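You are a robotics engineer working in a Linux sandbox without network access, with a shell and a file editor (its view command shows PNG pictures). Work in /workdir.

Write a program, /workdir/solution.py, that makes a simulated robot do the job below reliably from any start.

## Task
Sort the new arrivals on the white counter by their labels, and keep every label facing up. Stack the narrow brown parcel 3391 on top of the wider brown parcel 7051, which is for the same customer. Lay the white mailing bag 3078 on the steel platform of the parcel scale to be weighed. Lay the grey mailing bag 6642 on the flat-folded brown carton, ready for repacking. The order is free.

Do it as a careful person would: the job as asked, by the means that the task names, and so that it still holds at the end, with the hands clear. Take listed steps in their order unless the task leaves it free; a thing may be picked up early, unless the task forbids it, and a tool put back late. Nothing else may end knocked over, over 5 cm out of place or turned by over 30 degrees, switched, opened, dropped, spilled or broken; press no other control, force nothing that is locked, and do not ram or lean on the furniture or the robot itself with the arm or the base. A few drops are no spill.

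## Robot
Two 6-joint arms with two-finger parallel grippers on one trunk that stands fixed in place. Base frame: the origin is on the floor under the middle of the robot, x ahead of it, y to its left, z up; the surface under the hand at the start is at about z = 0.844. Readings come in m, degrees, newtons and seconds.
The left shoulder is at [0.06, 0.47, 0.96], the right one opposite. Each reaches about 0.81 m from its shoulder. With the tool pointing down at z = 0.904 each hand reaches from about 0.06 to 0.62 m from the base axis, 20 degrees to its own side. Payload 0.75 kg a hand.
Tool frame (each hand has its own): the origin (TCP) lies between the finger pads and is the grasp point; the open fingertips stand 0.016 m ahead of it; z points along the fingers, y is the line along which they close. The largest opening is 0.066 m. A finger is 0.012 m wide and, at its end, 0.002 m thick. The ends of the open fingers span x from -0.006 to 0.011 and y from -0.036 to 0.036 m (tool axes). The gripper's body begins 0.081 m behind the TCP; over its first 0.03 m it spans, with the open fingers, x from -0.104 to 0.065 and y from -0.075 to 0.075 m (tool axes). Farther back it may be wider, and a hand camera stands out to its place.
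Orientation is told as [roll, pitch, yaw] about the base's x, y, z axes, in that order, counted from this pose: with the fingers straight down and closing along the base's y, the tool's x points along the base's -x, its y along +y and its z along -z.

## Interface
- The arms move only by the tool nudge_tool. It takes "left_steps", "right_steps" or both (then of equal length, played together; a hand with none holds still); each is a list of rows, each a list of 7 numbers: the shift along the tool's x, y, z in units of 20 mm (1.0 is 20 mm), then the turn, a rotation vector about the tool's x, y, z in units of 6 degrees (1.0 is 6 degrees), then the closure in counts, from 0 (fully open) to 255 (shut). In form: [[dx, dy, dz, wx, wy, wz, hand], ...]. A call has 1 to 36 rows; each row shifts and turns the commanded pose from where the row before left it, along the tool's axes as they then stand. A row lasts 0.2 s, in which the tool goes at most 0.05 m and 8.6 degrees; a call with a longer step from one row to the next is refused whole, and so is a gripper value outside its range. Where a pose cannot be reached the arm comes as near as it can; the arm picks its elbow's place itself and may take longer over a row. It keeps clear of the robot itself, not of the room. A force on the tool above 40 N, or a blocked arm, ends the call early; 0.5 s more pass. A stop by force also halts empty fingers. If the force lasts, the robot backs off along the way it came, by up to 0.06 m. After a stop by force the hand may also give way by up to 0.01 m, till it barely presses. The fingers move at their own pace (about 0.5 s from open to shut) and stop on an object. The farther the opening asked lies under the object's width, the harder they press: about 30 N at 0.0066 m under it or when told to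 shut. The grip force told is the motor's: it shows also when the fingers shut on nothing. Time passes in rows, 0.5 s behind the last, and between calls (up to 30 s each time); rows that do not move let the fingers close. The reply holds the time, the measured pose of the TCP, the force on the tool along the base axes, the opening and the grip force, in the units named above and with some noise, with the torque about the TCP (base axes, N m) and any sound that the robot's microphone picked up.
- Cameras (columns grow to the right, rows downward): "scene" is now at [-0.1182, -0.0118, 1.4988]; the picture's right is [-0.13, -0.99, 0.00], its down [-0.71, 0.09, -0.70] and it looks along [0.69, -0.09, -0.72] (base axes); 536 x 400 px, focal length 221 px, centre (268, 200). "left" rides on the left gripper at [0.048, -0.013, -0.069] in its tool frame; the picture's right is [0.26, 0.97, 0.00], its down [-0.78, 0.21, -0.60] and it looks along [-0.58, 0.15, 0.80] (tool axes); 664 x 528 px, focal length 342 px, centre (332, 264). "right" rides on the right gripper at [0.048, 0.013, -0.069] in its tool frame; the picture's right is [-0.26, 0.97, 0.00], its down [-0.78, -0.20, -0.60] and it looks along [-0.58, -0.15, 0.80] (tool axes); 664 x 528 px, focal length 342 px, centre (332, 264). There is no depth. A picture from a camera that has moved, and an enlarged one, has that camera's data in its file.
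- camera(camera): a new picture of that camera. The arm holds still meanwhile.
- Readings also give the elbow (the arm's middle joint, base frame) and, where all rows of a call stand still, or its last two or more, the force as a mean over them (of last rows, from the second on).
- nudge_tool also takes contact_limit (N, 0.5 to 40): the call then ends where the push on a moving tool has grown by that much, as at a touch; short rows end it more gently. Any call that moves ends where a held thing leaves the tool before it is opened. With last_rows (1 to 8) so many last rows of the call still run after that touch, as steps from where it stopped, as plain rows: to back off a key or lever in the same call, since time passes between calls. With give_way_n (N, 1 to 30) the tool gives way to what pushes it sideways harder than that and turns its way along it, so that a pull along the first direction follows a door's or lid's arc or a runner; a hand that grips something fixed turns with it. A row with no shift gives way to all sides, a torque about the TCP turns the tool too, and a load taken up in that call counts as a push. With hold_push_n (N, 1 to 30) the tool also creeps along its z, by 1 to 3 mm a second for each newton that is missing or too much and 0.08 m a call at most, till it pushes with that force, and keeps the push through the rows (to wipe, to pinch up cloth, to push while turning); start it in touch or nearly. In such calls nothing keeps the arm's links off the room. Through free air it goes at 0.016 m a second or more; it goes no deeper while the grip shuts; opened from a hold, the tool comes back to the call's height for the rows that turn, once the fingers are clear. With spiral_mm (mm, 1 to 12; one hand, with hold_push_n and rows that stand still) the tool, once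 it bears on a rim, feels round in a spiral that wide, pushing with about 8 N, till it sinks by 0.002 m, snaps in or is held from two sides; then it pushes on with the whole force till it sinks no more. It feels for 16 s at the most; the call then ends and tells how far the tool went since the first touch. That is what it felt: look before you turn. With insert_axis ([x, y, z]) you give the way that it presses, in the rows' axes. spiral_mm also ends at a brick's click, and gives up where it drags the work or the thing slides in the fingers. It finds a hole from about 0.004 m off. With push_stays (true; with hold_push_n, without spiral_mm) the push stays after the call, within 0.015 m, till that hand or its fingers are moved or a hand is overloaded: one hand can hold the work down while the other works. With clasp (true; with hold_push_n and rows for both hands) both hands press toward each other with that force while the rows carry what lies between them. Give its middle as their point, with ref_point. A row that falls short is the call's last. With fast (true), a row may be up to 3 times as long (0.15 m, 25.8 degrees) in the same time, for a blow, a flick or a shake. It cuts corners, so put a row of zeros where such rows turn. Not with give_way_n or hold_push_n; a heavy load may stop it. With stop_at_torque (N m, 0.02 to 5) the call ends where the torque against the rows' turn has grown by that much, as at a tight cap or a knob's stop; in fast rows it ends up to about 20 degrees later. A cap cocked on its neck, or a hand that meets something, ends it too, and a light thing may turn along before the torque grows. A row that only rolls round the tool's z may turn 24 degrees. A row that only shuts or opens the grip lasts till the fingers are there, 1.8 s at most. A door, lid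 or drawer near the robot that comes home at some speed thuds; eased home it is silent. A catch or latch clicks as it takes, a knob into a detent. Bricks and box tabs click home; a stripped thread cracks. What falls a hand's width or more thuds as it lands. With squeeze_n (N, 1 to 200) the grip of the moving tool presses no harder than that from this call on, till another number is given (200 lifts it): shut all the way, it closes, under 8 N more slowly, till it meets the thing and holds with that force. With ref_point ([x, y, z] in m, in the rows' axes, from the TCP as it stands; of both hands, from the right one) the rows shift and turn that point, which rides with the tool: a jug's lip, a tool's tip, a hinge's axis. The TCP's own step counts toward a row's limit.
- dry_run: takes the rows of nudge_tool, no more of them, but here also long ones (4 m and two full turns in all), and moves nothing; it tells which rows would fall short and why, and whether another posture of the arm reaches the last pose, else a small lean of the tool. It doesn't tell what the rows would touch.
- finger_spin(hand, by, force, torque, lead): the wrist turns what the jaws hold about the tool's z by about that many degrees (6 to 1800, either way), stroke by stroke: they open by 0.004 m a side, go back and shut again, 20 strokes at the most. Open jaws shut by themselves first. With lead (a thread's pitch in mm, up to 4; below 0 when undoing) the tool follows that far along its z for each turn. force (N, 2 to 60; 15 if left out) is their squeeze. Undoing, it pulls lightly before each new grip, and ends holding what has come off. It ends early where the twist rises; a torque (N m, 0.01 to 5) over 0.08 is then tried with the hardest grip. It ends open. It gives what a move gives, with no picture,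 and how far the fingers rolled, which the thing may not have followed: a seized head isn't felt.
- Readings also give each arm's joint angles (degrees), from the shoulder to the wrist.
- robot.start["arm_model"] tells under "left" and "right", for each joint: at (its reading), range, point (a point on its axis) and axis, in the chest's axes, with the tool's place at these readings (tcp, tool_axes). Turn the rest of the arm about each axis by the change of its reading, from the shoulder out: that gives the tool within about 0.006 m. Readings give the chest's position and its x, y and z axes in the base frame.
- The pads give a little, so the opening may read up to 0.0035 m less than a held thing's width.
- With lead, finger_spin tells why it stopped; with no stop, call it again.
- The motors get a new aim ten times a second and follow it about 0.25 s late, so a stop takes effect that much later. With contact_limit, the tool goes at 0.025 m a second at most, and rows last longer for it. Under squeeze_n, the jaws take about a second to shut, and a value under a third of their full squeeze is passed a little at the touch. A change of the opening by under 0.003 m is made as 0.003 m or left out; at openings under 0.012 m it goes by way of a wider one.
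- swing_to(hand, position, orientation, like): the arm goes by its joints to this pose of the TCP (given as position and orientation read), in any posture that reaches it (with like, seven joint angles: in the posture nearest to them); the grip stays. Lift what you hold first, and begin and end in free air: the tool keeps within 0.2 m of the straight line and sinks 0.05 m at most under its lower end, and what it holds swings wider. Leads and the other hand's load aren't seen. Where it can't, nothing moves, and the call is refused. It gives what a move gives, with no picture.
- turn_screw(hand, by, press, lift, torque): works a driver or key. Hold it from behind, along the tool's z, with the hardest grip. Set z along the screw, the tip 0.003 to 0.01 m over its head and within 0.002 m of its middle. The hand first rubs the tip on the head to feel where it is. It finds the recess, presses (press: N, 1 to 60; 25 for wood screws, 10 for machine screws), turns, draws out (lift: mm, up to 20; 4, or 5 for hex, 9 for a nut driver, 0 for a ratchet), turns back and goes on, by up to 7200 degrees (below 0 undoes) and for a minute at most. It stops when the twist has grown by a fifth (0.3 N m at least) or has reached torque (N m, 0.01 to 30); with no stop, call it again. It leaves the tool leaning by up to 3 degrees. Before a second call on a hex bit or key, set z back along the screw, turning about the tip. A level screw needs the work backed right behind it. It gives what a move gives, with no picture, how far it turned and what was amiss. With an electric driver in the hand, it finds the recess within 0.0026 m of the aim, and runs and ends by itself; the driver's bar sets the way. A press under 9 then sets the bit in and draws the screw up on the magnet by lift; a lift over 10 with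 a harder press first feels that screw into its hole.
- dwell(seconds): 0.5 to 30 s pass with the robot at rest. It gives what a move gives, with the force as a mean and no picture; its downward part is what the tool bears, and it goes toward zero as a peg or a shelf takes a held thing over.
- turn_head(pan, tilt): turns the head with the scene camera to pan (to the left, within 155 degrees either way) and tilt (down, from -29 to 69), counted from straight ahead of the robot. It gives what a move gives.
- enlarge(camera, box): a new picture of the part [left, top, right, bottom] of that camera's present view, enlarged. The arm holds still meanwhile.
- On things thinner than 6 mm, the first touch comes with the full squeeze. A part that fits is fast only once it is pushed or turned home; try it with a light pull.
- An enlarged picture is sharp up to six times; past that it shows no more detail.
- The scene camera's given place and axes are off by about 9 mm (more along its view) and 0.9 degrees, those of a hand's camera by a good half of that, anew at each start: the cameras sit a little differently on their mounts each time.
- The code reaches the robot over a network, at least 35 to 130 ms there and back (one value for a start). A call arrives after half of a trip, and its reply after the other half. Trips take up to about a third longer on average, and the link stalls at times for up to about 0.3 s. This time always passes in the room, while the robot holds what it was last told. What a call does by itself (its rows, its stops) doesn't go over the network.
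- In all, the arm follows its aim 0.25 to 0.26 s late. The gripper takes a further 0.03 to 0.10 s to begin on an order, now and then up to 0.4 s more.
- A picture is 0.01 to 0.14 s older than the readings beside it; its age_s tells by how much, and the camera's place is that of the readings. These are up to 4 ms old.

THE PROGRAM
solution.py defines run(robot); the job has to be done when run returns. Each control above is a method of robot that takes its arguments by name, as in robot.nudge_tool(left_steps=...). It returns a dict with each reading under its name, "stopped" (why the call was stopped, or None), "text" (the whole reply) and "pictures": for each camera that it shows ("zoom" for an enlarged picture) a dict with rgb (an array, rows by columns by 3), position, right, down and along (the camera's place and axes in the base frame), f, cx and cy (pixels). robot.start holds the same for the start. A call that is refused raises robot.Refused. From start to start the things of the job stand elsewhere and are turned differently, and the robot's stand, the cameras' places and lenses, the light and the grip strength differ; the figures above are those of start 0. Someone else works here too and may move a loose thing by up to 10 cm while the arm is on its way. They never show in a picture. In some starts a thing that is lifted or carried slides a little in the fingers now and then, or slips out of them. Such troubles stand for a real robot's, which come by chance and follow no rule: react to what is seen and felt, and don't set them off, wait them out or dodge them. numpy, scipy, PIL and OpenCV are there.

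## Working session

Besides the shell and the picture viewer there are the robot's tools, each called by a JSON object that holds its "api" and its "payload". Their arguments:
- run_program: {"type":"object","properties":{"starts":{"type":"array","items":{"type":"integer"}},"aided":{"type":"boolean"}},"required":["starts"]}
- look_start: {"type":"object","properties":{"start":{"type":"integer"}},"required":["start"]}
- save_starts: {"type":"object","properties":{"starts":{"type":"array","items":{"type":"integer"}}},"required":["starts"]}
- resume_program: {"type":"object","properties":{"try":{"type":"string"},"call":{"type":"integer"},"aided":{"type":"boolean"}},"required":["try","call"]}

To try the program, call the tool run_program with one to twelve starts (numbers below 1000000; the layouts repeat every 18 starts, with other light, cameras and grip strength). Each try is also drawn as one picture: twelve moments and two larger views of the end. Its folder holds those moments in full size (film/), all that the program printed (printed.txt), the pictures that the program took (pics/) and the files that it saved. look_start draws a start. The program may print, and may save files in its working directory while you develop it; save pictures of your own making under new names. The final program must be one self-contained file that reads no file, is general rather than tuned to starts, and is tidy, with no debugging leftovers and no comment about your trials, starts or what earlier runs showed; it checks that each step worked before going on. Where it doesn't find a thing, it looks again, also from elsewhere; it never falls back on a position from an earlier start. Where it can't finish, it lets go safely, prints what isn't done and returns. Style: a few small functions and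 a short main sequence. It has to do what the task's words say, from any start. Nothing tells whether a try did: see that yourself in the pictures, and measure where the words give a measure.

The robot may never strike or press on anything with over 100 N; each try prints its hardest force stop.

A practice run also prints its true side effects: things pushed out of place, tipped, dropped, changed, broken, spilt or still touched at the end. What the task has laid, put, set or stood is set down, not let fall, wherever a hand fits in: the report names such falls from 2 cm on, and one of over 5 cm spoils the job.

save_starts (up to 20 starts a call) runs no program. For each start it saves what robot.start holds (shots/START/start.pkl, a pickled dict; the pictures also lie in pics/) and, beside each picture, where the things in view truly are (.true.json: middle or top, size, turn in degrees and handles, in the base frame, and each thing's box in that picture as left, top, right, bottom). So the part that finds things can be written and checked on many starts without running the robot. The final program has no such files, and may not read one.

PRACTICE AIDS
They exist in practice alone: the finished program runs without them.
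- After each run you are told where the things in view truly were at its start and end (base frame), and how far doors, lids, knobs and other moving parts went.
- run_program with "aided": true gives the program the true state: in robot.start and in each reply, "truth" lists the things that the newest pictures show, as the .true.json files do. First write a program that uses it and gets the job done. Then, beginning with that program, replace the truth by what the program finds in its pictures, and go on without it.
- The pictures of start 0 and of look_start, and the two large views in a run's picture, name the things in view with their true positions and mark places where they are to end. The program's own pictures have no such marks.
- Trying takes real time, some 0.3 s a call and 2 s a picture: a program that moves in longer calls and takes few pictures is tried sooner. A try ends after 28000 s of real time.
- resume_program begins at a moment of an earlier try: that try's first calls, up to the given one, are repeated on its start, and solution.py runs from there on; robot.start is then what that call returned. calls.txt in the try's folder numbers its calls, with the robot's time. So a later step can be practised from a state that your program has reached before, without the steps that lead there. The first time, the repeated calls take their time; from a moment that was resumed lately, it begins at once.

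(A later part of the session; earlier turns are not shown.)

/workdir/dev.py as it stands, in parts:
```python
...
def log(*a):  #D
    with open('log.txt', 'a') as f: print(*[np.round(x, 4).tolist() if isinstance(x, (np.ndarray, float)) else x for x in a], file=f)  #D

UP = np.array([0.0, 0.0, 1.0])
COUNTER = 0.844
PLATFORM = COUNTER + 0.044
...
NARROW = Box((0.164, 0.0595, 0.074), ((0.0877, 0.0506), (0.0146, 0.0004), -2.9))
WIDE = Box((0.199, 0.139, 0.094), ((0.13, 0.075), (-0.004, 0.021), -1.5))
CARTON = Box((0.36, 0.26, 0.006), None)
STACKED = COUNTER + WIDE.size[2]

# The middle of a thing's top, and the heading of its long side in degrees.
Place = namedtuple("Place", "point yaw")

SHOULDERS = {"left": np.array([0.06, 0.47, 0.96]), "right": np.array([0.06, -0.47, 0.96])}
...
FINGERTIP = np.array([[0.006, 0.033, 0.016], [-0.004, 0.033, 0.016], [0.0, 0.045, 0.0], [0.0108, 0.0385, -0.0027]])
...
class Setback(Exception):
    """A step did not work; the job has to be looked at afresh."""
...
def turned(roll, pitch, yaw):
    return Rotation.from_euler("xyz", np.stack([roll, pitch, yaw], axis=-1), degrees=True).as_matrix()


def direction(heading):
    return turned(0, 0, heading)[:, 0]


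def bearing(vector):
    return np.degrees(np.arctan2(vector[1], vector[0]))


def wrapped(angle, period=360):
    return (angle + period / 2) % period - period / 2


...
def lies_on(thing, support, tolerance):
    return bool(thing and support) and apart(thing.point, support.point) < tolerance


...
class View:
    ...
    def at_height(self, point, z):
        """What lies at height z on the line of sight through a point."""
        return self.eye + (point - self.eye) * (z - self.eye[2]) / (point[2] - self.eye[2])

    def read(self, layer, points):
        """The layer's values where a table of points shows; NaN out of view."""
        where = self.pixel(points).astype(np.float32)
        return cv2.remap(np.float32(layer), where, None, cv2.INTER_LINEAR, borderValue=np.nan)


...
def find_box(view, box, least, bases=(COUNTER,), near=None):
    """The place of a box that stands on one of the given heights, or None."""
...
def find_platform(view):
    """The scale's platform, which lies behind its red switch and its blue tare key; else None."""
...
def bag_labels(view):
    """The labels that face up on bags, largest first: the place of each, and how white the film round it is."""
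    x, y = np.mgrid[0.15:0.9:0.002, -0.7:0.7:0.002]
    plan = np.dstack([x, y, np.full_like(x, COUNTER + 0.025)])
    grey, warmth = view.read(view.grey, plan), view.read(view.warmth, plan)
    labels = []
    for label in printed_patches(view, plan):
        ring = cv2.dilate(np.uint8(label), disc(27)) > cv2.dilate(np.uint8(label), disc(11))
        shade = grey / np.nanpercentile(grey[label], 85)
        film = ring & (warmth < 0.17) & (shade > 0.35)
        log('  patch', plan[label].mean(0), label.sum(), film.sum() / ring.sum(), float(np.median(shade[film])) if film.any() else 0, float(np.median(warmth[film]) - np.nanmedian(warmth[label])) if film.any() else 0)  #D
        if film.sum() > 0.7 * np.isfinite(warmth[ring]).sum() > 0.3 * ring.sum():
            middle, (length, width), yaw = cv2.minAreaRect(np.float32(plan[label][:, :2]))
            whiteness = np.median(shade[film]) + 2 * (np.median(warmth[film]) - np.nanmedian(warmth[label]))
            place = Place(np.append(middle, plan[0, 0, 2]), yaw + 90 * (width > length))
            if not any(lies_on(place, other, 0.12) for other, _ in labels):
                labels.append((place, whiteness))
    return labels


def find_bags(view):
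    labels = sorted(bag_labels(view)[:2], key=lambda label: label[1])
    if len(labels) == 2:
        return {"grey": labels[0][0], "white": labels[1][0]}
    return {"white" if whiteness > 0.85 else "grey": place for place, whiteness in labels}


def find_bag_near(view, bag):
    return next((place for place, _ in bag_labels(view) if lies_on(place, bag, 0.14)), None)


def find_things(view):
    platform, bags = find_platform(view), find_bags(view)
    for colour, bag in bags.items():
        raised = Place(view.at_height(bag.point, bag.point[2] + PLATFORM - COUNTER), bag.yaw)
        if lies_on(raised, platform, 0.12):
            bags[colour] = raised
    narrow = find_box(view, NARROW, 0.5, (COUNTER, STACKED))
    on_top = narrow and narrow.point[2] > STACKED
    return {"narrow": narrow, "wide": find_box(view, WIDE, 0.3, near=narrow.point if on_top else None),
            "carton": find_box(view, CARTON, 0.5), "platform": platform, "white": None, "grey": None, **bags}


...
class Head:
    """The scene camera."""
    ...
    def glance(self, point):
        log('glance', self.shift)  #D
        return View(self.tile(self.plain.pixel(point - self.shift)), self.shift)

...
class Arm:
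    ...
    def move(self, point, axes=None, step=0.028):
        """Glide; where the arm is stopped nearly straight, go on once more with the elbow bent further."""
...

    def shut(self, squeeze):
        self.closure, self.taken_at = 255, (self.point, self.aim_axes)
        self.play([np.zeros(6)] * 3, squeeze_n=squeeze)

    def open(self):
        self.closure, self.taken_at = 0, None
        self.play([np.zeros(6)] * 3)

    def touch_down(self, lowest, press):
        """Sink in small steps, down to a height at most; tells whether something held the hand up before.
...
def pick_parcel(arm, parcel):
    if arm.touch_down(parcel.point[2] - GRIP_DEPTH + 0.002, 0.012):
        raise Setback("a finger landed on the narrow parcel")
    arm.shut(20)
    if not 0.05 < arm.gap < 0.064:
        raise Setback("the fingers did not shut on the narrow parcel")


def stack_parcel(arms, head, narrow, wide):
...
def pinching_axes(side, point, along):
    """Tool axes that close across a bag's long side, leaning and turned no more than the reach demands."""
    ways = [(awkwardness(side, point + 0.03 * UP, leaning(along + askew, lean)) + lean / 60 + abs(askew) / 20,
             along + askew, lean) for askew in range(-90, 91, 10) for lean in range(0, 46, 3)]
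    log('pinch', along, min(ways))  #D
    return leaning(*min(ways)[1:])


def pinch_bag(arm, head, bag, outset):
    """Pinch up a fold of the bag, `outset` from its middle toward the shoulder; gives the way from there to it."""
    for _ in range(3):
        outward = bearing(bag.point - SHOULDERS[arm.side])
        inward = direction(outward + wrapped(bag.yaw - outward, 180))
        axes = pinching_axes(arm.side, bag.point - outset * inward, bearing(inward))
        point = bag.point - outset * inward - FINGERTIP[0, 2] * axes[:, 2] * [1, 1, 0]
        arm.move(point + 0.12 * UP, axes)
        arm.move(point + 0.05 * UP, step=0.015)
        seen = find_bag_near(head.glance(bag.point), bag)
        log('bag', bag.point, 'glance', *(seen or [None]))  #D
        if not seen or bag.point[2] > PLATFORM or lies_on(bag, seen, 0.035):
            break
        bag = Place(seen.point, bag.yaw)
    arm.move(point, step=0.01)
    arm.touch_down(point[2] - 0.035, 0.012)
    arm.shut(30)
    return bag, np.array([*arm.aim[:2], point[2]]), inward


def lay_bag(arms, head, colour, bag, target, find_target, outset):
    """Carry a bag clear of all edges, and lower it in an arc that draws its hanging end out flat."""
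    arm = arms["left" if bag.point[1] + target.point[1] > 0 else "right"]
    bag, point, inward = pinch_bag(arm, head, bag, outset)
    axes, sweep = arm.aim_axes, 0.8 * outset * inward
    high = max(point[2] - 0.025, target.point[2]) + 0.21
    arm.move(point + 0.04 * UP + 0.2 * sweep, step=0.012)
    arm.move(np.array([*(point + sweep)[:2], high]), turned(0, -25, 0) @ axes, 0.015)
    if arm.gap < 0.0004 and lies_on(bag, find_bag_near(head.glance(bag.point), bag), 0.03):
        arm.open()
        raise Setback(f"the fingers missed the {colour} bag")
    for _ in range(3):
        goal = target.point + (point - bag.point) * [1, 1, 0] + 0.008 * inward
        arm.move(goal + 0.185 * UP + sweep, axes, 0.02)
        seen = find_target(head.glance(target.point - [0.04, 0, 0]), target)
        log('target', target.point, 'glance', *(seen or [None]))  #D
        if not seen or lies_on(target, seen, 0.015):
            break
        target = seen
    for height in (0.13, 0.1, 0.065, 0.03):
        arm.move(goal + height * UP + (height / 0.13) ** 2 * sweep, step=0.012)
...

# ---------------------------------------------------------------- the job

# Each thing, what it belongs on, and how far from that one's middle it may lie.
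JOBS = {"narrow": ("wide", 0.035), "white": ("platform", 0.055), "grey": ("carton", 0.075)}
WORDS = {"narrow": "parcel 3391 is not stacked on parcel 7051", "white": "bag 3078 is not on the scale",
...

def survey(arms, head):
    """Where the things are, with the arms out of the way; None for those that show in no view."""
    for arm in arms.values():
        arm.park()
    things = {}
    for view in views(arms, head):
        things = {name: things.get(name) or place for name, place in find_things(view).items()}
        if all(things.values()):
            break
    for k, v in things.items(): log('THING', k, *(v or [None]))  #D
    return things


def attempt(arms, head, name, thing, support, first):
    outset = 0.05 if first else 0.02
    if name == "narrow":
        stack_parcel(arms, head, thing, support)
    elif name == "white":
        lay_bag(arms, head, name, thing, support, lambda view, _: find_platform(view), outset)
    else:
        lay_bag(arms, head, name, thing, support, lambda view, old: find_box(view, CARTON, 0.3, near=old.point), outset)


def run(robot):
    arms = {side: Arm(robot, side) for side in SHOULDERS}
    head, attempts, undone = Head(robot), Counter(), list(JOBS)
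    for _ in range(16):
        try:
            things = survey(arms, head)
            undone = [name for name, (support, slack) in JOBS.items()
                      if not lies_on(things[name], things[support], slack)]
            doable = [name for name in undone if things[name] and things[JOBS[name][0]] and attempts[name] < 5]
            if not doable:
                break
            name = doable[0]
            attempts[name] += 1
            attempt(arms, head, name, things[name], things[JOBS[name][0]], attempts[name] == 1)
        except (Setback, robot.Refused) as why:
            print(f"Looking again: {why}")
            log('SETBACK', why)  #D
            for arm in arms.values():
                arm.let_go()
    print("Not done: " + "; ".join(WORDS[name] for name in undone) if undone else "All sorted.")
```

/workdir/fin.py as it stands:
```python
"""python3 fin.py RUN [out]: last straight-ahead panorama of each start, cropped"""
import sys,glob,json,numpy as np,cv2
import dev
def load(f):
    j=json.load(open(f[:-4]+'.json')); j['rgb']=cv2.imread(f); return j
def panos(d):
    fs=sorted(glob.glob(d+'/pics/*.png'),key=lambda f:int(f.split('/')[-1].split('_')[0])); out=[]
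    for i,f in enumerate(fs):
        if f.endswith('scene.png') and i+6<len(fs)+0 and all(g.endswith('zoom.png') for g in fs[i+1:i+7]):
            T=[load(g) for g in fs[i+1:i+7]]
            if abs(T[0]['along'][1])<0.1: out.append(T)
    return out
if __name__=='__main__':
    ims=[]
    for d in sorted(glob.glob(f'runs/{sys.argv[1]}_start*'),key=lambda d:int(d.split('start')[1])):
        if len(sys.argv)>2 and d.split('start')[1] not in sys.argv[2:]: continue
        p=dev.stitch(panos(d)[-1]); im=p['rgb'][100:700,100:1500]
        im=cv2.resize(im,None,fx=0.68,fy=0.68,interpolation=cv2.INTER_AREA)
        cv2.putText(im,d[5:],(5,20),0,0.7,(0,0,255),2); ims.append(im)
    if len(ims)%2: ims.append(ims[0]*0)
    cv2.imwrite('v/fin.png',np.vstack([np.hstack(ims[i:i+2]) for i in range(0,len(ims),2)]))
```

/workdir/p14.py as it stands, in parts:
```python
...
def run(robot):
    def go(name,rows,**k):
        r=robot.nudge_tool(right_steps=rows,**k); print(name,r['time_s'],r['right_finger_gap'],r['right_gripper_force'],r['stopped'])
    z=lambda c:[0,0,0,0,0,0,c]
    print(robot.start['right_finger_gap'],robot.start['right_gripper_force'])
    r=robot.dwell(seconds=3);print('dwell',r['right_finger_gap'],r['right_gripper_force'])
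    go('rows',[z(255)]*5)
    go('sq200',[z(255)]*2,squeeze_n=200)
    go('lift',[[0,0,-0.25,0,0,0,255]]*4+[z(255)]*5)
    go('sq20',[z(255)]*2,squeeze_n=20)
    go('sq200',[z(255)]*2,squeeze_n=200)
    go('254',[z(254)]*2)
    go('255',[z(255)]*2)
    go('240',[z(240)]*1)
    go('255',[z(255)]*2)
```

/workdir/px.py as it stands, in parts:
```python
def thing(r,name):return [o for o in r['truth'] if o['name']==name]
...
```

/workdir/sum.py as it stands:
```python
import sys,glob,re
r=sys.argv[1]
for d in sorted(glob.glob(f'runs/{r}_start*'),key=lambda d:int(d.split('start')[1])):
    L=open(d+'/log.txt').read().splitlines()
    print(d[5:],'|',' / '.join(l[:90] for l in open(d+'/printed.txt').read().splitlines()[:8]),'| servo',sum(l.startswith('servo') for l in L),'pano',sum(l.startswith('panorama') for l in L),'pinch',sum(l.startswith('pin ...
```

View /workdir/v/m.png

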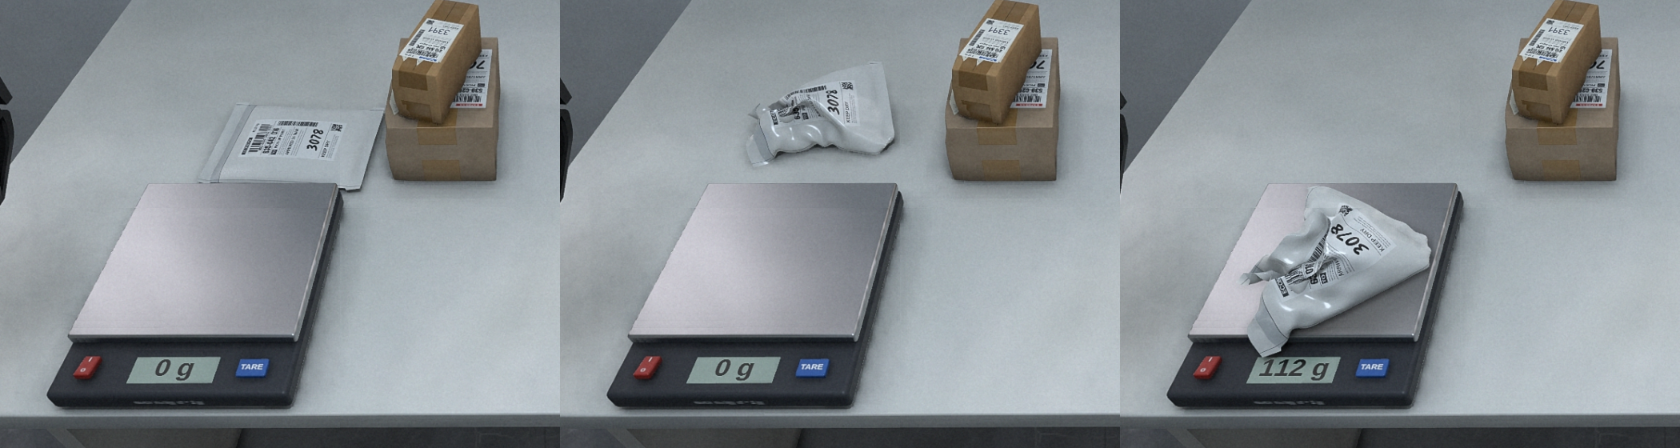

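```bash
cd /workdir && python3 - <<'EOF'
s=open('dev.py').read()
def rep(a,b,n=1):
    global s
    assert s.count(a)==n,(a,s.count(a))
    s=s.replace(a,b)
rep("STACKED = COUNTER + WIDE.size[2]\n","""STACKED = COUNTER + WIDE.size[2]
# How high a bag's label lies, before and after the bag has been pinched.
FLAT_BAG, CREASED_BAG = 0.022, 0.05
""")
rep("np.full_like(x, COUNTER + 0.025)","np.full_like(x, COUNTER + FLAT_BAG)")
rep('''def find_bag_near(view, bag):
    return next((place for place, _ in bag_labels(view) if lies_on(place, bag, 0.14)), None)
''','''def find_bag_near(view, bag):
    places = [Place(view.at_height(label.point, bag.point[2]), bag.yaw) for label, _ in bag_labels(view)]
    return next((place for place in places if lies_on(place, bag, 0.14)), None)
''')
a=s.index("def find_things(view):"); b=s.index("    narrow = find_box(view, NARROW, 0.5")
s=s[:a]+'''def find_things(view, creased):
    """All things of the job; `creased` holds the heading of each bag that has been pinched."""
    platform, bags = find_platform(view), find_bags(view)
    for colour in bags.keys() & creased.keys():
        low, high = (Place(view.at_height(bags[colour].point, z + CREASED_BAG), creased[colour])
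                     for z in (COUNTER, PLATFORM))
        bags[colour] = high if lies_on(high, platform, 0.12) else low
'''+s[b:]
rep("""    def shut(self, squeeze):
""","""    def shut(self):
""")
rep("squeeze_n=squeeze)","squeeze_n=20)")
rep("arm.shut(20)","arm.shut()")
a=s.index("def pinch_bag("); b=s.index("# ---------------------------------------------------------------- the job")
s=s[:a]+'''def pinch_bag(arm, head, bag, outset):
    """Pinch up a fold of the bag, `outset` from its middle toward the shoulder; gives its place and the way back."""
    for _ in range(3):
        outward = bearing(bag.point - SHOULDERS[arm.side])
        inward = direction(outward + wrapped(bag.yaw - outward, 180))
        axes = pinching_axes(arm.side, bag.point - outset * inward, bearing(inward))
        point = bag.point - outset * inward - FINGERTIP[0, 2] * axes[:, 2] * [1, 1, 0]
        arm.move(point + 0.12 * UP, axes)
        arm.move(point + 0.05 * UP, step=0.015)
        seen = find_bag_near(head.glance(bag.point), bag)
        log('bag', bag.point, 'glance', *(seen or [None]))  #D
        if not seen or lies_on(bag, seen, 0.035):
            break
        bag = seen
    floor = PLATFORM if bag.point[2] > PLATFORM + FLAT_BAG else COUNTER
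    arm.move(np.array([*point[:2], floor + 0.025]), step=0.01)
    arm.touch_down(floor - 0.01, 0.012)
    arm.shut()
    return bag, inward


def lay_bag(arm, head, bag, target, find_target, outset):
    """Carry a bag clear of all edges, and lower it in an arc that draws its hanging end out flat."""
    bag, inward = pinch_bag(arm, head, bag, outset)
    pinch, axes, sweep = arm.aim, arm.aim_axes, 0.8 * outset * inward
    arm.move(pinch + 0.055 * UP + 0.2 * sweep, step=0.012)
    arm.move(np.array([*(pinch + sweep)[:2], target.point[2] + 0.21]), turned(0, -25, 0) @ axes, 0.015)
    if arm.gap < 0.0004 and lies_on(bag, find_bag_near(head.glance(bag.point), bag), 0.04):
        arm.open()
        raise Setback("the fingers missed the bag")
    for _ in range(3):
        goal = target.point + (pinch - bag.point) * [1, 1, 0] + 0.008 * inward
        arm.move(goal + 0.185 * UP + sweep, axes, 0.02)
        seen = find_target(head.glance(target.point - [0.04, 0, 0]))
        log('target', target.point, 'glance', *(seen or [None]))  #D
        if not seen or lies_on(target, seen, 0.015):
            break
        target = seen
    for height in (0.13, 0.1, 0.065, 0.03):
        arm.move(goal + height * UP + (height / 0.13) ** 2 * sweep, step=0.012)
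    arm.touch_down(goal[2] - 0.01, 0.008)
    arm.open()
    arm.move(arm.aim + 0.12 * UP)


'''+s[b:]
rep('"white": ("platform", 0.055), "grey": ("carton", 0.075)','"white": ("platform", 0.06), "grey": ("carton", 0.08)')
rep("def survey(arms, head):","def survey(arms, head, creased):")
rep("find_things(view).items()","find_things(view, creased).items()")
a=s.index("def attempt("); b=s.index("def run(")
s=s[:a]+'''def attempt(arms, head, name, thing, support, earlier):
    def find_support(view):
        return find_platform(view) if name == "white" else find_box(view, CARTON, 0.3, near=support.point)

    if name == "narrow":
        stack_parcel(arms, head, thing, support)
    else:
        arm = arms["left" if thing.point[1] + support.point[1] > 0 else "right"]
        lay_bag(arm, head, thing, support, find_support, 0.05 if earlier < 2 else 0.02)


'''+s[b:]
rep("head, attempts, undone = Head(robot), Counter(), list(JOBS)","head, attempts, creased, undone = Head(robot), Counter(), {}, list(JOBS)")
rep("things = survey(arms, head)","things = survey(arms, head, creased)")
rep("""            attempts[name] += 1
            attempt(arms, head, name, things[name], things[JOBS[name][0]], attempts[name] == 1)
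""","""            attempts[name] += 1
            creased.setdefault(name, things[name].yaw)
            attempt(arms, head, name, things[name], things[JOBS[name][0]], attempts[name] - 1)
""")
open('dev.py','w').write(s)
EOF
python3 -c "import dev" && cp dev.py solution.py
```

```text
(no output)
```

{"api": "run_program", "payload": {"starts": [4,5,6,8,10,11,12,13,14,16]}}

```text
start 4: the program ran to its end; ended at 146 s after 126 calls; force stops 0; side effects: none; picture: runs/025_start4/film.png
truly, at the start (base frame, m): parcel middle [0.396, -0.112, 0.881], turned 135.0 degrees; parcel middle [0.592, -0.085, 0.891], turned -172.0 degrees; mailing bag middle [0.624, 0.149, 0.854]; scale platform top [0.399, 0.18, 0.888], turned -90.0 degrees; mailing bag middle [0.641, -0.38, 0.857]; flat-folded carton middle [0.38, -0.42, 0.847], turned -90.0 degrees; scale tare key middle [0.254, 0.1, 0.877], slid to -0.0 (shut 0.0, open 0.002); parcel scale middle [0.37, 0.18, 0.866], turned -90.0 degrees; scale power switch middle [0.255, 0.265, 0.879], turned to 12.0 degrees (shut -12.0, open 12.0)
truly, at the end (base frame, m): parcel middle [0.598, -0.086, 0.976], turned 137.0 degrees; parcel middle [0.592, -0.085, 0.891], turned -172.0 degrees; mailing bag middle [0.462, 0.211, 0.935]; scale platform top [0.399, 0.18, 0.888], turned -90.0 degrees; mailing bag middle [0.345, -0.404, 0.879]; flat-folded carton middle [0.38, -0.42, 0.847], turned -90.0 degrees; scale power switch middle [0.255, 0.265, 0.879], turned to 12.0 degrees (shut -12.0, open 12.0); parcel scale middle [0.37, 0.18, 0.866], turned -90.0 degrees; scale tare key middle [0.254, 0.1, 0.877], slid to -0.0 (shut 0.0, open 0.002)
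truly, parts that move: scale tare key slides from 0 (shut) to 2 (open) mm: -0 at the start, -0 to -0 on the way, -0 at the end; scale power switch turns from -12 (shut) to 12 (open) degrees: 12 at the start, 12 to 12 on the way, 12 at the end
All sorted.

start 5: the program ran to its end; ended at 180 s after 151 calls; force stops 0; side effects: none; picture: runs/025_start5/film.png
truly, at the start (base frame, m): parcel middle [0.369, 0.084, 0.881], turned 74.0 degrees; parcel middle [0.651, 0.141, 0.891], turned 88.0 degrees; mailing bag middle [0.674, 0.349, 0.854]; scale platform top [0.449, 0.38, 0.888], turned -90.0 degrees; mailing bag middle [0.688, -0.182, 0.855]; flat-folded carton middle [0.46, -0.226, 0.847], turned -86.0 degrees; scale tare key middle [0.304, 0.3, 0.877], slid to -0.0 (shut 0.0, open 0.002); parcel scale middle [0.42, 0.38, 0.866], turned -90.0 degrees; scale power switch middle [0.305, 0.465, 0.879], turned to 12.0 degrees (shut -12.0, open 12.0)
truly, at the end (base frame, m): parcel middle [0.661, 0.14, 0.976], turned 66.0 degrees; parcel middle [0.651, 0.141, 0.891], turned 88.0 degrees; mailing bag middle [0.473, 0.41, 0.914]; scale platform top [0.449, 0.38, 0.888], turned -90.0 degrees; mailing bag middle [0.464, -0.218, 0.88]; flat-folded carton middle [0.46, -0.226, 0.847], turned -86.0 degrees; scale power switch middle [0.305, 0.465, 0.879], turned to 12.0 degrees (shut -12.0, open 12.0); scale tare key middle [0.304, 0.3, 0.877], slid to -0.0 (shut 0.0, open 0.002); parcel scale middle [0.42, 0.38, 0.866], turned -90.0 degrees
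truly, parts that move: scale tare key slides from 0 (shut) to 2 (open) mm: -0 at the start, -0 to -0 on the way, -0 at the end; scale power switch turns from -12 (shut) to 12 (open) degrees: 12 at the start, 12 to 12 on the way, 12 at the end
Looking again: stopped in row 5 (left hand): the held thing left the tool; the commanded pose is now the measured one
All sorted.

start 6: the program ran to its end; ended at 215 s after 180 calls; force stops 0; side effects: none; picture: runs/025_start6/film.png
truly, at the start (base frame, m): parcel middle [0.393, 0.126, 0.881], turned 58.0 degrees; parcel middle [0.66, 0.112, 0.891], turned 47.0 degrees; mailing bag middle [0.624, 0.349, 0.854]; scale platform top [0.399, 0.38, 0.888], turned -90.0 degrees; mailing bag middle [0.638, -0.182, 0.855]; flat-folded carton middle [0.394, -0.308, 0.847], turned -90.0 degrees; scale tare key middle [0.254, 0.3, 0.877], slid to -0.0 (shut 0.0, open 0.002); parcel scale middle [0.37, 0.38, 0.866], turned -90.0 degrees; scale power switch middle [0.255, 0.465, 0.879], turned to 12.0 degrees (shut -12.0, open 12.0)
truly, at the end (base frame, m): parcel middle [0.679, 0.117, 0.976], turned 50.0 degrees; parcel middle [0.66, 0.112, 0.891], turned 47.0 degrees; mailing bag middle [0.433, 0.402, 0.909]; scale platform top [0.399, 0.38, 0.888], turned -90.0 degrees; mailing bag middle [0.415, -0.326, 0.891]; flat-folded carton middle [0.394, -0.308, 0.847], turned -90.0 degrees; scale power switch middle [0.255, 0.465, 0.879], turned to 12.0 degrees (shut -12.0, open 12.0); parcel scale middle [0.37, 0.38, 0.866], turned -90.0 degrees; scale tare key middle [0.254, 0.3, 0.877], slid to -0.0 (shut 0.0, open 0.002)
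truly, parts that move: scale tare key slides from 0 (shut) to 2 (open) mm: -0 at the start, -0 to -0 on the way, -0 at the end; scale power switch turns from -12 (shut) to 12 (open) degrees: 12 at the start, 12 to 12 on the way, 12 at the end
Looking again: stopped in row 5 (left hand): the held thing left the tool; the commanded pose is now the measured one
Not done: bag 6642 is not on the folded carton

start 8: the program ran to its end; ended at 195 s after 164 calls; force stops 0; side effects: none; picture: runs/025_start8/film.png
truly, at the start (base frame, m): parcel middle [0.395, -0.016, 0.881], turned 44.0 degrees; parcel middle [0.619, -0.05, 0.891], turned 52.0 degrees; mailing bag middle [0.624, 0.199, 0.854]; scale platform top [0.399, 0.23, 0.888], turned -90.0 degrees; mailing bag middle [0.641, -0.33, 0.857]; flat-folded carton middle [0.38, -0.37, 0.847], turned -90.0 degrees; scale tare key middle [0.254, 0.15, 0.877], slid to -0.0 (shut 0.0, open 0.002); parcel scale middle [0.37, 0.23, 0.866], turned -90.0 degrees; scale power switch middle [0.255, 0.315, 0.879], turned to 12.0 degrees (shut -12.0, open 12.0)
truly, at the end (base frame, m): parcel middle [0.612, -0.045, 0.976], turned -55.0 degrees; parcel middle [0.619, -0.05, 0.891], turned 52.0 degrees; mailing bag middle [0.403, 0.236, 0.911]; scale platform top [0.399, 0.23, 0.888], turned -90.0 degrees; mailing bag middle [0.365, -0.383, 0.869]; flat-folded carton middle [0.38, -0.37, 0.847], turned -90.0 degrees; scale power switch middle [0.255, 0.315, 0.879], turned to 12.0 degrees (shut -12.0, open 12.0); parcel scale middle [0.37, 0.23, 0.866], turned -90.0 degrees; scale tare key middle [0.254, 0.15, 0.877], slid to -0.0 (shut 0.0, open 0.002)
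truly, parts that move: scale tare key slides from 0 (shut) to 2 (open) mm: -0 at the start, -0 to -0 on the way, -0 at the end; scale power switch turns from -12 (shut) to 12 (open) degrees: 12 at the start, 12 to 12 on the way, 12 at the end
Looking again: the fingers missed the bag
All sorted.

start 10: the program ran to its end; ended at 164 s after 134 calls; force stops 0; side effects: none; picture: runs/025_start10/film.png
truly, at the start (base frame, m): parcel middle [0.322, 0.017, 0.881], turned -62.0 degrees; parcel middle [0.623, 0.003, 0.891], turned 114.0 degrees; mailing bag middle [0.624, 0.249, 0.854]; scale platform top [0.399, 0.28, 0.888], turned -90.0 degrees; mailing bag middle [0.639, -0.285, 0.855]; flat-folded carton middle [0.427, -0.333, 0.847], turned -91.0 degrees; scale tare key middle [0.254, 0.2, 0.877], slid to -0.0 (shut 0.0, open 0.002); parcel scale middle [0.37, 0.28, 0.866], turned -90.0 degrees; scale power switch middle [0.255, 0.365, 0.879], turned to 12.0 degrees (shut -12.0, open 12.0)
truly, at the end (base frame, m): parcel middle [0.622, 0.007, 0.976], turned -48.0 degrees; parcel middle [0.623, 0.003, 0.891], turned 114.0 degrees; mailing bag middle [0.417, 0.293, 0.913]; scale platform top [0.399, 0.28, 0.888], turned -90.0 degrees; mailing bag middle [0.422, -0.336, 0.888]; flat-folded carton middle [0.427, -0.333, 0.847], turned -91.0 degrees; scale power switch middle [0.255, 0.365, 0.879], turned to 12.0 degrees (shut -12.0, open 12.0); parcel scale middle [0.37, 0.28, 0.866], turned -90.0 degrees; scale tare key middle [0.254, 0.2, 0.877], slid to -0.0 (shut 0.0, open 0.002)
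truly, parts that move: scale tare key slides from 0 (shut) to 2 (open) mm: -0 at the start, -0 to -0 on the way, -0 at the end; scale power switch turns from -12 (shut) to 12 (open) degrees: 12 at the start, 12 to 12 on the way, 12 at the end
All sorted.

start 11: the program ran to its end; ended at 186 s after 149 calls; force stops 0; side effects: none; picture: runs/025_start11/film.png
truly, at the start (base frame, m): parcel middle [0.321, 0.032, 0.881], turned 0.0 degrees; parcel middle [0.555, 0.028, 0.891], turned -75.0 degrees; mailing bag middle [0.624, 0.248, 0.854]; scale platform top [0.399, 0.28, 0.888], turned -90.0 degrees; mailing bag middle [0.641, -0.28, 0.857]; flat-folded carton middle [0.38, -0.32, 0.847], turned -90.0 degrees; scale tare key middle [0.254, 0.2, 0.877], slid to -0.0 (shut 0.0, open 0.002); parcel scale middle [0.37, 0.28, 0.866], turned -90.0 degrees; scale power switch middle [0.255, 0.365, 0.879], turned to 12.0 degrees (shut -12.0, open 12.0)
truly, at the end (base frame, m): parcel middle [0.55, 0.03, 0.976], turned 51.0 degrees; parcel middle [0.555, 0.028, 0.891], turned -75.0 degrees; mailing bag middle [0.414, 0.291, 0.919]; scale platform top [0.399, 0.28, 0.888], turned -90.0 degrees; mailing bag middle [0.366, -0.32, 0.882]; flat-folded carton middle [0.38, -0.32, 0.847], turned -90.0 degrees; scale power switch middle [0.255, 0.365, 0.879], turned to 12.0 degrees (shut -12.0, open 12.0); parcel scale middle [0.37, 0.28, 0.866], turned -90.0 degrees; scale tare key middle [0.254, 0.2, 0.877], slid to -0.0 (shut 0.0, open 0.002)
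truly, parts that move: scale tare key slides from 0 (shut) to 2 (open) mm: -0 at the start, -0 to -0 on the way, -0 at the end; scale power switch turns from -12 (shut) to 12 (open) degrees: 12 at the start, 12 to 12 on the way, 12 at the end
Looking again: the narrow parcel is not under the hand
All sorted.

start 12: the program ran to its end; ended at 151 s after 130 calls; force stops 0; side effects: none; picture: runs/025_start12/film.png
truly, at the start (base frame, m): parcel middle [0.321, 0.046, 0.881], turned 17.0 degrees; parcel middle [0.575, 0.01, 0.891], turned -125.0 degrees; mailing bag middle [0.624, 0.248, 0.854]; scale platform top [0.399, 0.28, 0.888], turned -90.0 degrees; mailing bag middle [0.638, -0.282, 0.855]; flat-folded carton middle [0.412, -0.315, 0.847], turned 95.0 degrees; scale tare key middle [0.254, 0.2, 0.877], slid to -0.0 (shut 0.0, open 0.002); parcel scale middle [0.37, 0.28, 0.866], turned -90.0 degrees; scale power switch middle [0.255, 0.365, 0.879], turned to 12.0 degrees (shut -12.0, open 12.0)
truly, at the end (base frame, m): parcel middle [0.577, 0.013, 0.976], turned 56.0 degrees; parcel middle [0.575, 0.01, 0.891], turned -125.0 degrees; mailing bag middle [0.37, 0.282, 0.917]; mailing bag middle [0.415, -0.318, 0.884]; flat-folded carton middle [0.412, -0.315, 0.847], turned 95.0 degrees; scale power switch middle [0.255, 0.365, 0.879], turned to 12.0 degrees (shut -12.0, open 12.0); parcel scale middle [0.37, 0.28, 0.866], turned -90.0 degrees; scale tare key middle [0.254, 0.2, 0.877], slid to -0.0 (shut 0.0, open 0.002)
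truly, parts that move: scale tare key slides from 0 (shut) to 2 (open) mm: -0 at the start, -0 to -0 on the way, -0 at the end; scale power switch turns from -12 (shut) to 12 (open) degrees: 12 at the start, 12 to 12 on the way, 12 at the end
All sorted.

start 13: the program ran to its end; ended at 154 s after 136 calls; force stops 0; side effects: none; picture: runs/025_start13/film.png
truly, at the start (base frame, m): parcel middle [0.32, 0.077, 0.881], turned -59.0 degrees; parcel middle [0.563, 0.009, 0.891], turned -94.0 degrees; mailing bag middle [0.624, 0.248, 0.854]; scale platform top [0.399, 0.28, 0.888], turned -90.0 degrees; mailing bag middle [0.638, -0.283, 0.855]; flat-folded carton middle [0.417, -0.352, 0.847], turned -79.0 degrees; scale tare key middle [0.254, 0.2, 0.877], slid to -0.0 (shut 0.0, open 0.002); parcel scale middle [0.37, 0.28, 0.866], turned -90.0 degrees; scale power switch middle [0.255, 0.365, 0.879], turned to 12.0 degrees (shut -12.0, open 12.0)
truly, at the end (base frame, m): parcel middle [0.562, 0.015, 0.976], turned -48.0 degrees; parcel middle [0.563, 0.009, 0.891], turned -94.0 degrees; mailing bag middle [0.447, 0.302, 0.931]; scale platform top [0.399, 0.28, 0.888], turned -90.0 degrees; mailing bag middle [0.427, -0.35, 0.881]; flat-folded carton middle [0.417, -0.352, 0.847], turned -79.0 degrees; scale power switch middle [0.255, 0.365, 0.879], turned to 12.0 degrees (shut -12.0, open 12.0); parcel scale middle [0.37, 0.28, 0.866], turned -90.0 degrees; scale tare key middle [0.254, 0.2, 0.877], slid to -0.0 (shut 0.0, open 0.002)
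truly, parts that move: scale tare key slides from 0 (shut) to 2 (open) mm: -0 at the start, -0 to -0 on the way, -0 at the end; scale power switch turns from -12 (shut) to 12 (open) degrees: 12 at the start, 12 to 12 on the way, 12 at the end
All sorted.

start 14: the program ran to its end; ended at 194 s after 161 calls; force stops 0; side effects: none; picture: runs/025_start14/film.png
truly, at the start (base frame, m): parcel middle [0.317, 0.005, 0.881], turned -75.0 degrees; parcel middle [0.55, 0.024, 0.891], turned 98.0 degrees; mailing bag middle [0.624, 0.248, 0.854]; scale platform top [0.399, 0.28, 0.888], turned -90.0 degrees; mailing bag middle [0.638, -0.282, 0.855]; flat-folded carton middle [0.368, -0.382, 0.847], turned 91.0 degrees; scale tare key middle [0.254, 0.2, 0.877], slid to -0.0 (shut 0.0, open 0.002); parcel scale middle [0.37, 0.28, 0.866], turned -90.0 degrees; scale power switch middle [0.255, 0.365, 0.879], turned to 12.0 degrees (shut -12.0, open 12.0)
truly, at the end (base frame, m): parcel middle [0.553, 0.025, 0.976], turned -61.0 degrees; parcel middle [0.55, 0.024, 0.891], turned 98.0 degrees; mailing bag middle [0.446, 0.285, 0.908]; scale platform top [0.399, 0.28, 0.888], turned -90.0 degrees; mailing bag middle [0.374, -0.386, 0.883]; flat-folded carton middle [0.368, -0.382, 0.847], turned 91.0 degrees; scale power switch middle [0.255, 0.365, 0.879], turned to 12.0 degrees (shut -12.0, open 12.0); parcel scale middle [0.37, 0.28, 0.866], turned -90.0 degrees; scale tare key middle [0.254, 0.2, 0.877], slid to -0.0 (shut 0.0, open 0.002)
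truly, parts that move: scale tare key slides from 0 (shut) to 2 (open) mm: -0 at the start, -0 to -0 on the way, -0 at the end; scale power switch turns from -12 (shut) to 12 (open) degrees: 12 at the start, 12 to 12 on the way, 12 at the end
Looking again: the fingers missed the bag
All sorted.

start 16: the program ran to its end; ended at 239 s after 188 calls; force stops 0; side effects: none; picture: runs/025_start16/film.png
truly, at the start (base frame, m): parcel middle [0.31, 0.034, 0.881], turned -131.0 degrees; parcel middle [0.547, 0.013, 0.891], turned -10.0 degrees; mailing bag middle [0.624, 0.248, 0.854]; scale platform top [0.399, 0.28, 0.888], turned -90.0 degrees; mailing bag middle [0.638, -0.282, 0.855]; flat-folded carton middle [0.401, -0.331, 0.847], turned 106.0 degrees; scale tare key middle [0.254, 0.2, 0.877], slid to -0.0 (shut 0.0, open 0.002); parcel scale middle [0.37, 0.28, 0.866], turned -90.0 degrees; scale power switch middle [0.255, 0.365, 0.879], turned to 12.0 degrees (shut -12.0, open 12.0)
truly, at the end (base frame, m): parcel middle [0.563, 0.018, 0.976], turned -153.0 degrees; parcel middle [0.547, 0.013, 0.891], turned -10.0 degrees; mailing bag middle [0.404, 0.24, 0.927]; scale platform top [0.399, 0.28, 0.888], turned -90.0 degrees; mailing bag middle [0.403, -0.33, 0.875]; flat-folded carton middle [0.401, -0.331, 0.847], turned 106.0 degrees; scale power switch middle [0.255, 0.365, 0.879], turned to 12.0 degrees (shut -12.0, open 12.0); parcel scale middle [0.37, 0.28, 0.866], turned -90.0 degrees; scale tare key middle [0.254, 0.2, 0.877], slid to -0.0 (shut 0.0, open 0.002)
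truly, parts that move: scale tare key slides from 0 (shut) to 2 (open) mm: -0 at the start, -0 to -0 on the way, -0 at the end; scale power switch turns from -12 (shut) to 12 (open) degrees: 12 at the start, 12 to 12 on the way, 12 at the end
Looking again: the fingers missed the bag
Looking again: stopped in row 10 (left hand): the held thing left the tool; the commanded pose is now the measured one
All sorted.
```

```bash
cd /workdir && python3 sum.py 025 | cut -c1-200; cat > holds.sh <<'EOF'
for f in runs/$1_*/log.txt; do echo -n "${f:5:12}: "; grep -o 'gap [0-9.]* [0-9.]*' $f | awk '{s=($2<0.03)?1:0; if(s&&!p){printf " | "; n=0} if(s&&(n<4)){printf "%s/%d ",$2*1000,$3} n++; p=s}'; echo; done
EOF
bash holds.sh 025; python3 fin.py 025 4 5 6 8 13 14 16 12
```

```text
025_start4 | All sorted. | servo 3 pano 4 pinch 2 maxF 31
025_start5 | Looking again: stopped in row 5 (left hand): the held thing left the tool; the commanded p / All sorted. | servo 3 pano 5 pinch 3 maxF 37
025_start6 | Looking again: stopped in row 5 (left hand): the held thing left the tool; the commanded p / Not done: bag 6642 is not on the folded carton | servo 3 pano 7 pinch 3 maxF 32
025_start8 | Looking again: the fingers missed the bag / All sorted. | servo 5 pano 5 pinch 3 maxF 35
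025_start10 | All sorted. | servo 4 pano 5 pinch 2 maxF 34
025_start11 | Looking again: the narrow parcel is not under the hand / All sorted. | servo 4 pano 5 pinch 2 maxF 37
025_start12 | All sorted. | servo 5 pano 4 pinch 2 maxF 32
025_start13 | All sorted. | servo 4 pano 4 pinch 2 maxF 38
025_start14 | Looking again: the fingers missed the bag / All sorted. | servo 4 pano 5 pinch 3 maxF 33
025_start16 | Looking again: the fingers missed the bag / Looking again: stopped in row 10 (left hand): the held thing left the tool; the commanded  / All sorted. | servo 4 pano 6 pinch 4 maxF 33
025_start10/:  | 0/31 0.2/32 0.4/32 0.5/32  | 1.4/21 1.4/21 1.3/21 1.3/20 
025_start11/:  | 3/20 3/20 3/21 3/20  | 4.2/20 4.2/19 4.2/19 3.8/18 
025_start12/:  | 4.7/21 4.9/22 4.7/21 3.9/19  | 5.2/20 4.4/18 4.4/18 4.7/18 
025_start13/:  | 4.5/20 4.2/18 4.2/18 4.2/18  | 2.9/17 3.4/19 2.2/21 2.1/20 
025_start14/:  | 0/4 0/5 0/4  | 13.2/17 13/17 13/17 2.2/24  | 4.4/20 4/18 4/18 3.7/18 
025_start16/:  | 0/0 0/0 0/0  | 0.8/23 0.4/23 0.4/22 0/16  | 2.4/16 2.4/16 2.4/16 2/15  | 3.6/16 3.6/16 3.2/16 3.2/15 
025_start4/l:  | 2.6/5 2.6/5 2/4 2/4  | 6.3/10 4.3/20 3.6/20 3.3/21 
025_start5/l:  | 0.5/23 0/18  | 6/18 5.5/17 5.5/17 5/16  | 2.2/22 1.5/22 1/21 1/21 
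025_start6/l:  | 0/2 0/2  | 3.1/20 3.4/21 2.8/18 2.8/19  | 3.4/21 3.1/21 2.5/19 2.2/17 
025_start8/l:  | 4.8/18 4.8/18 4.8/19 4.4/17  | 0/19 0/20 0/19  | 13.3/14 13.3/17 11.6/18 11.6/18 
```

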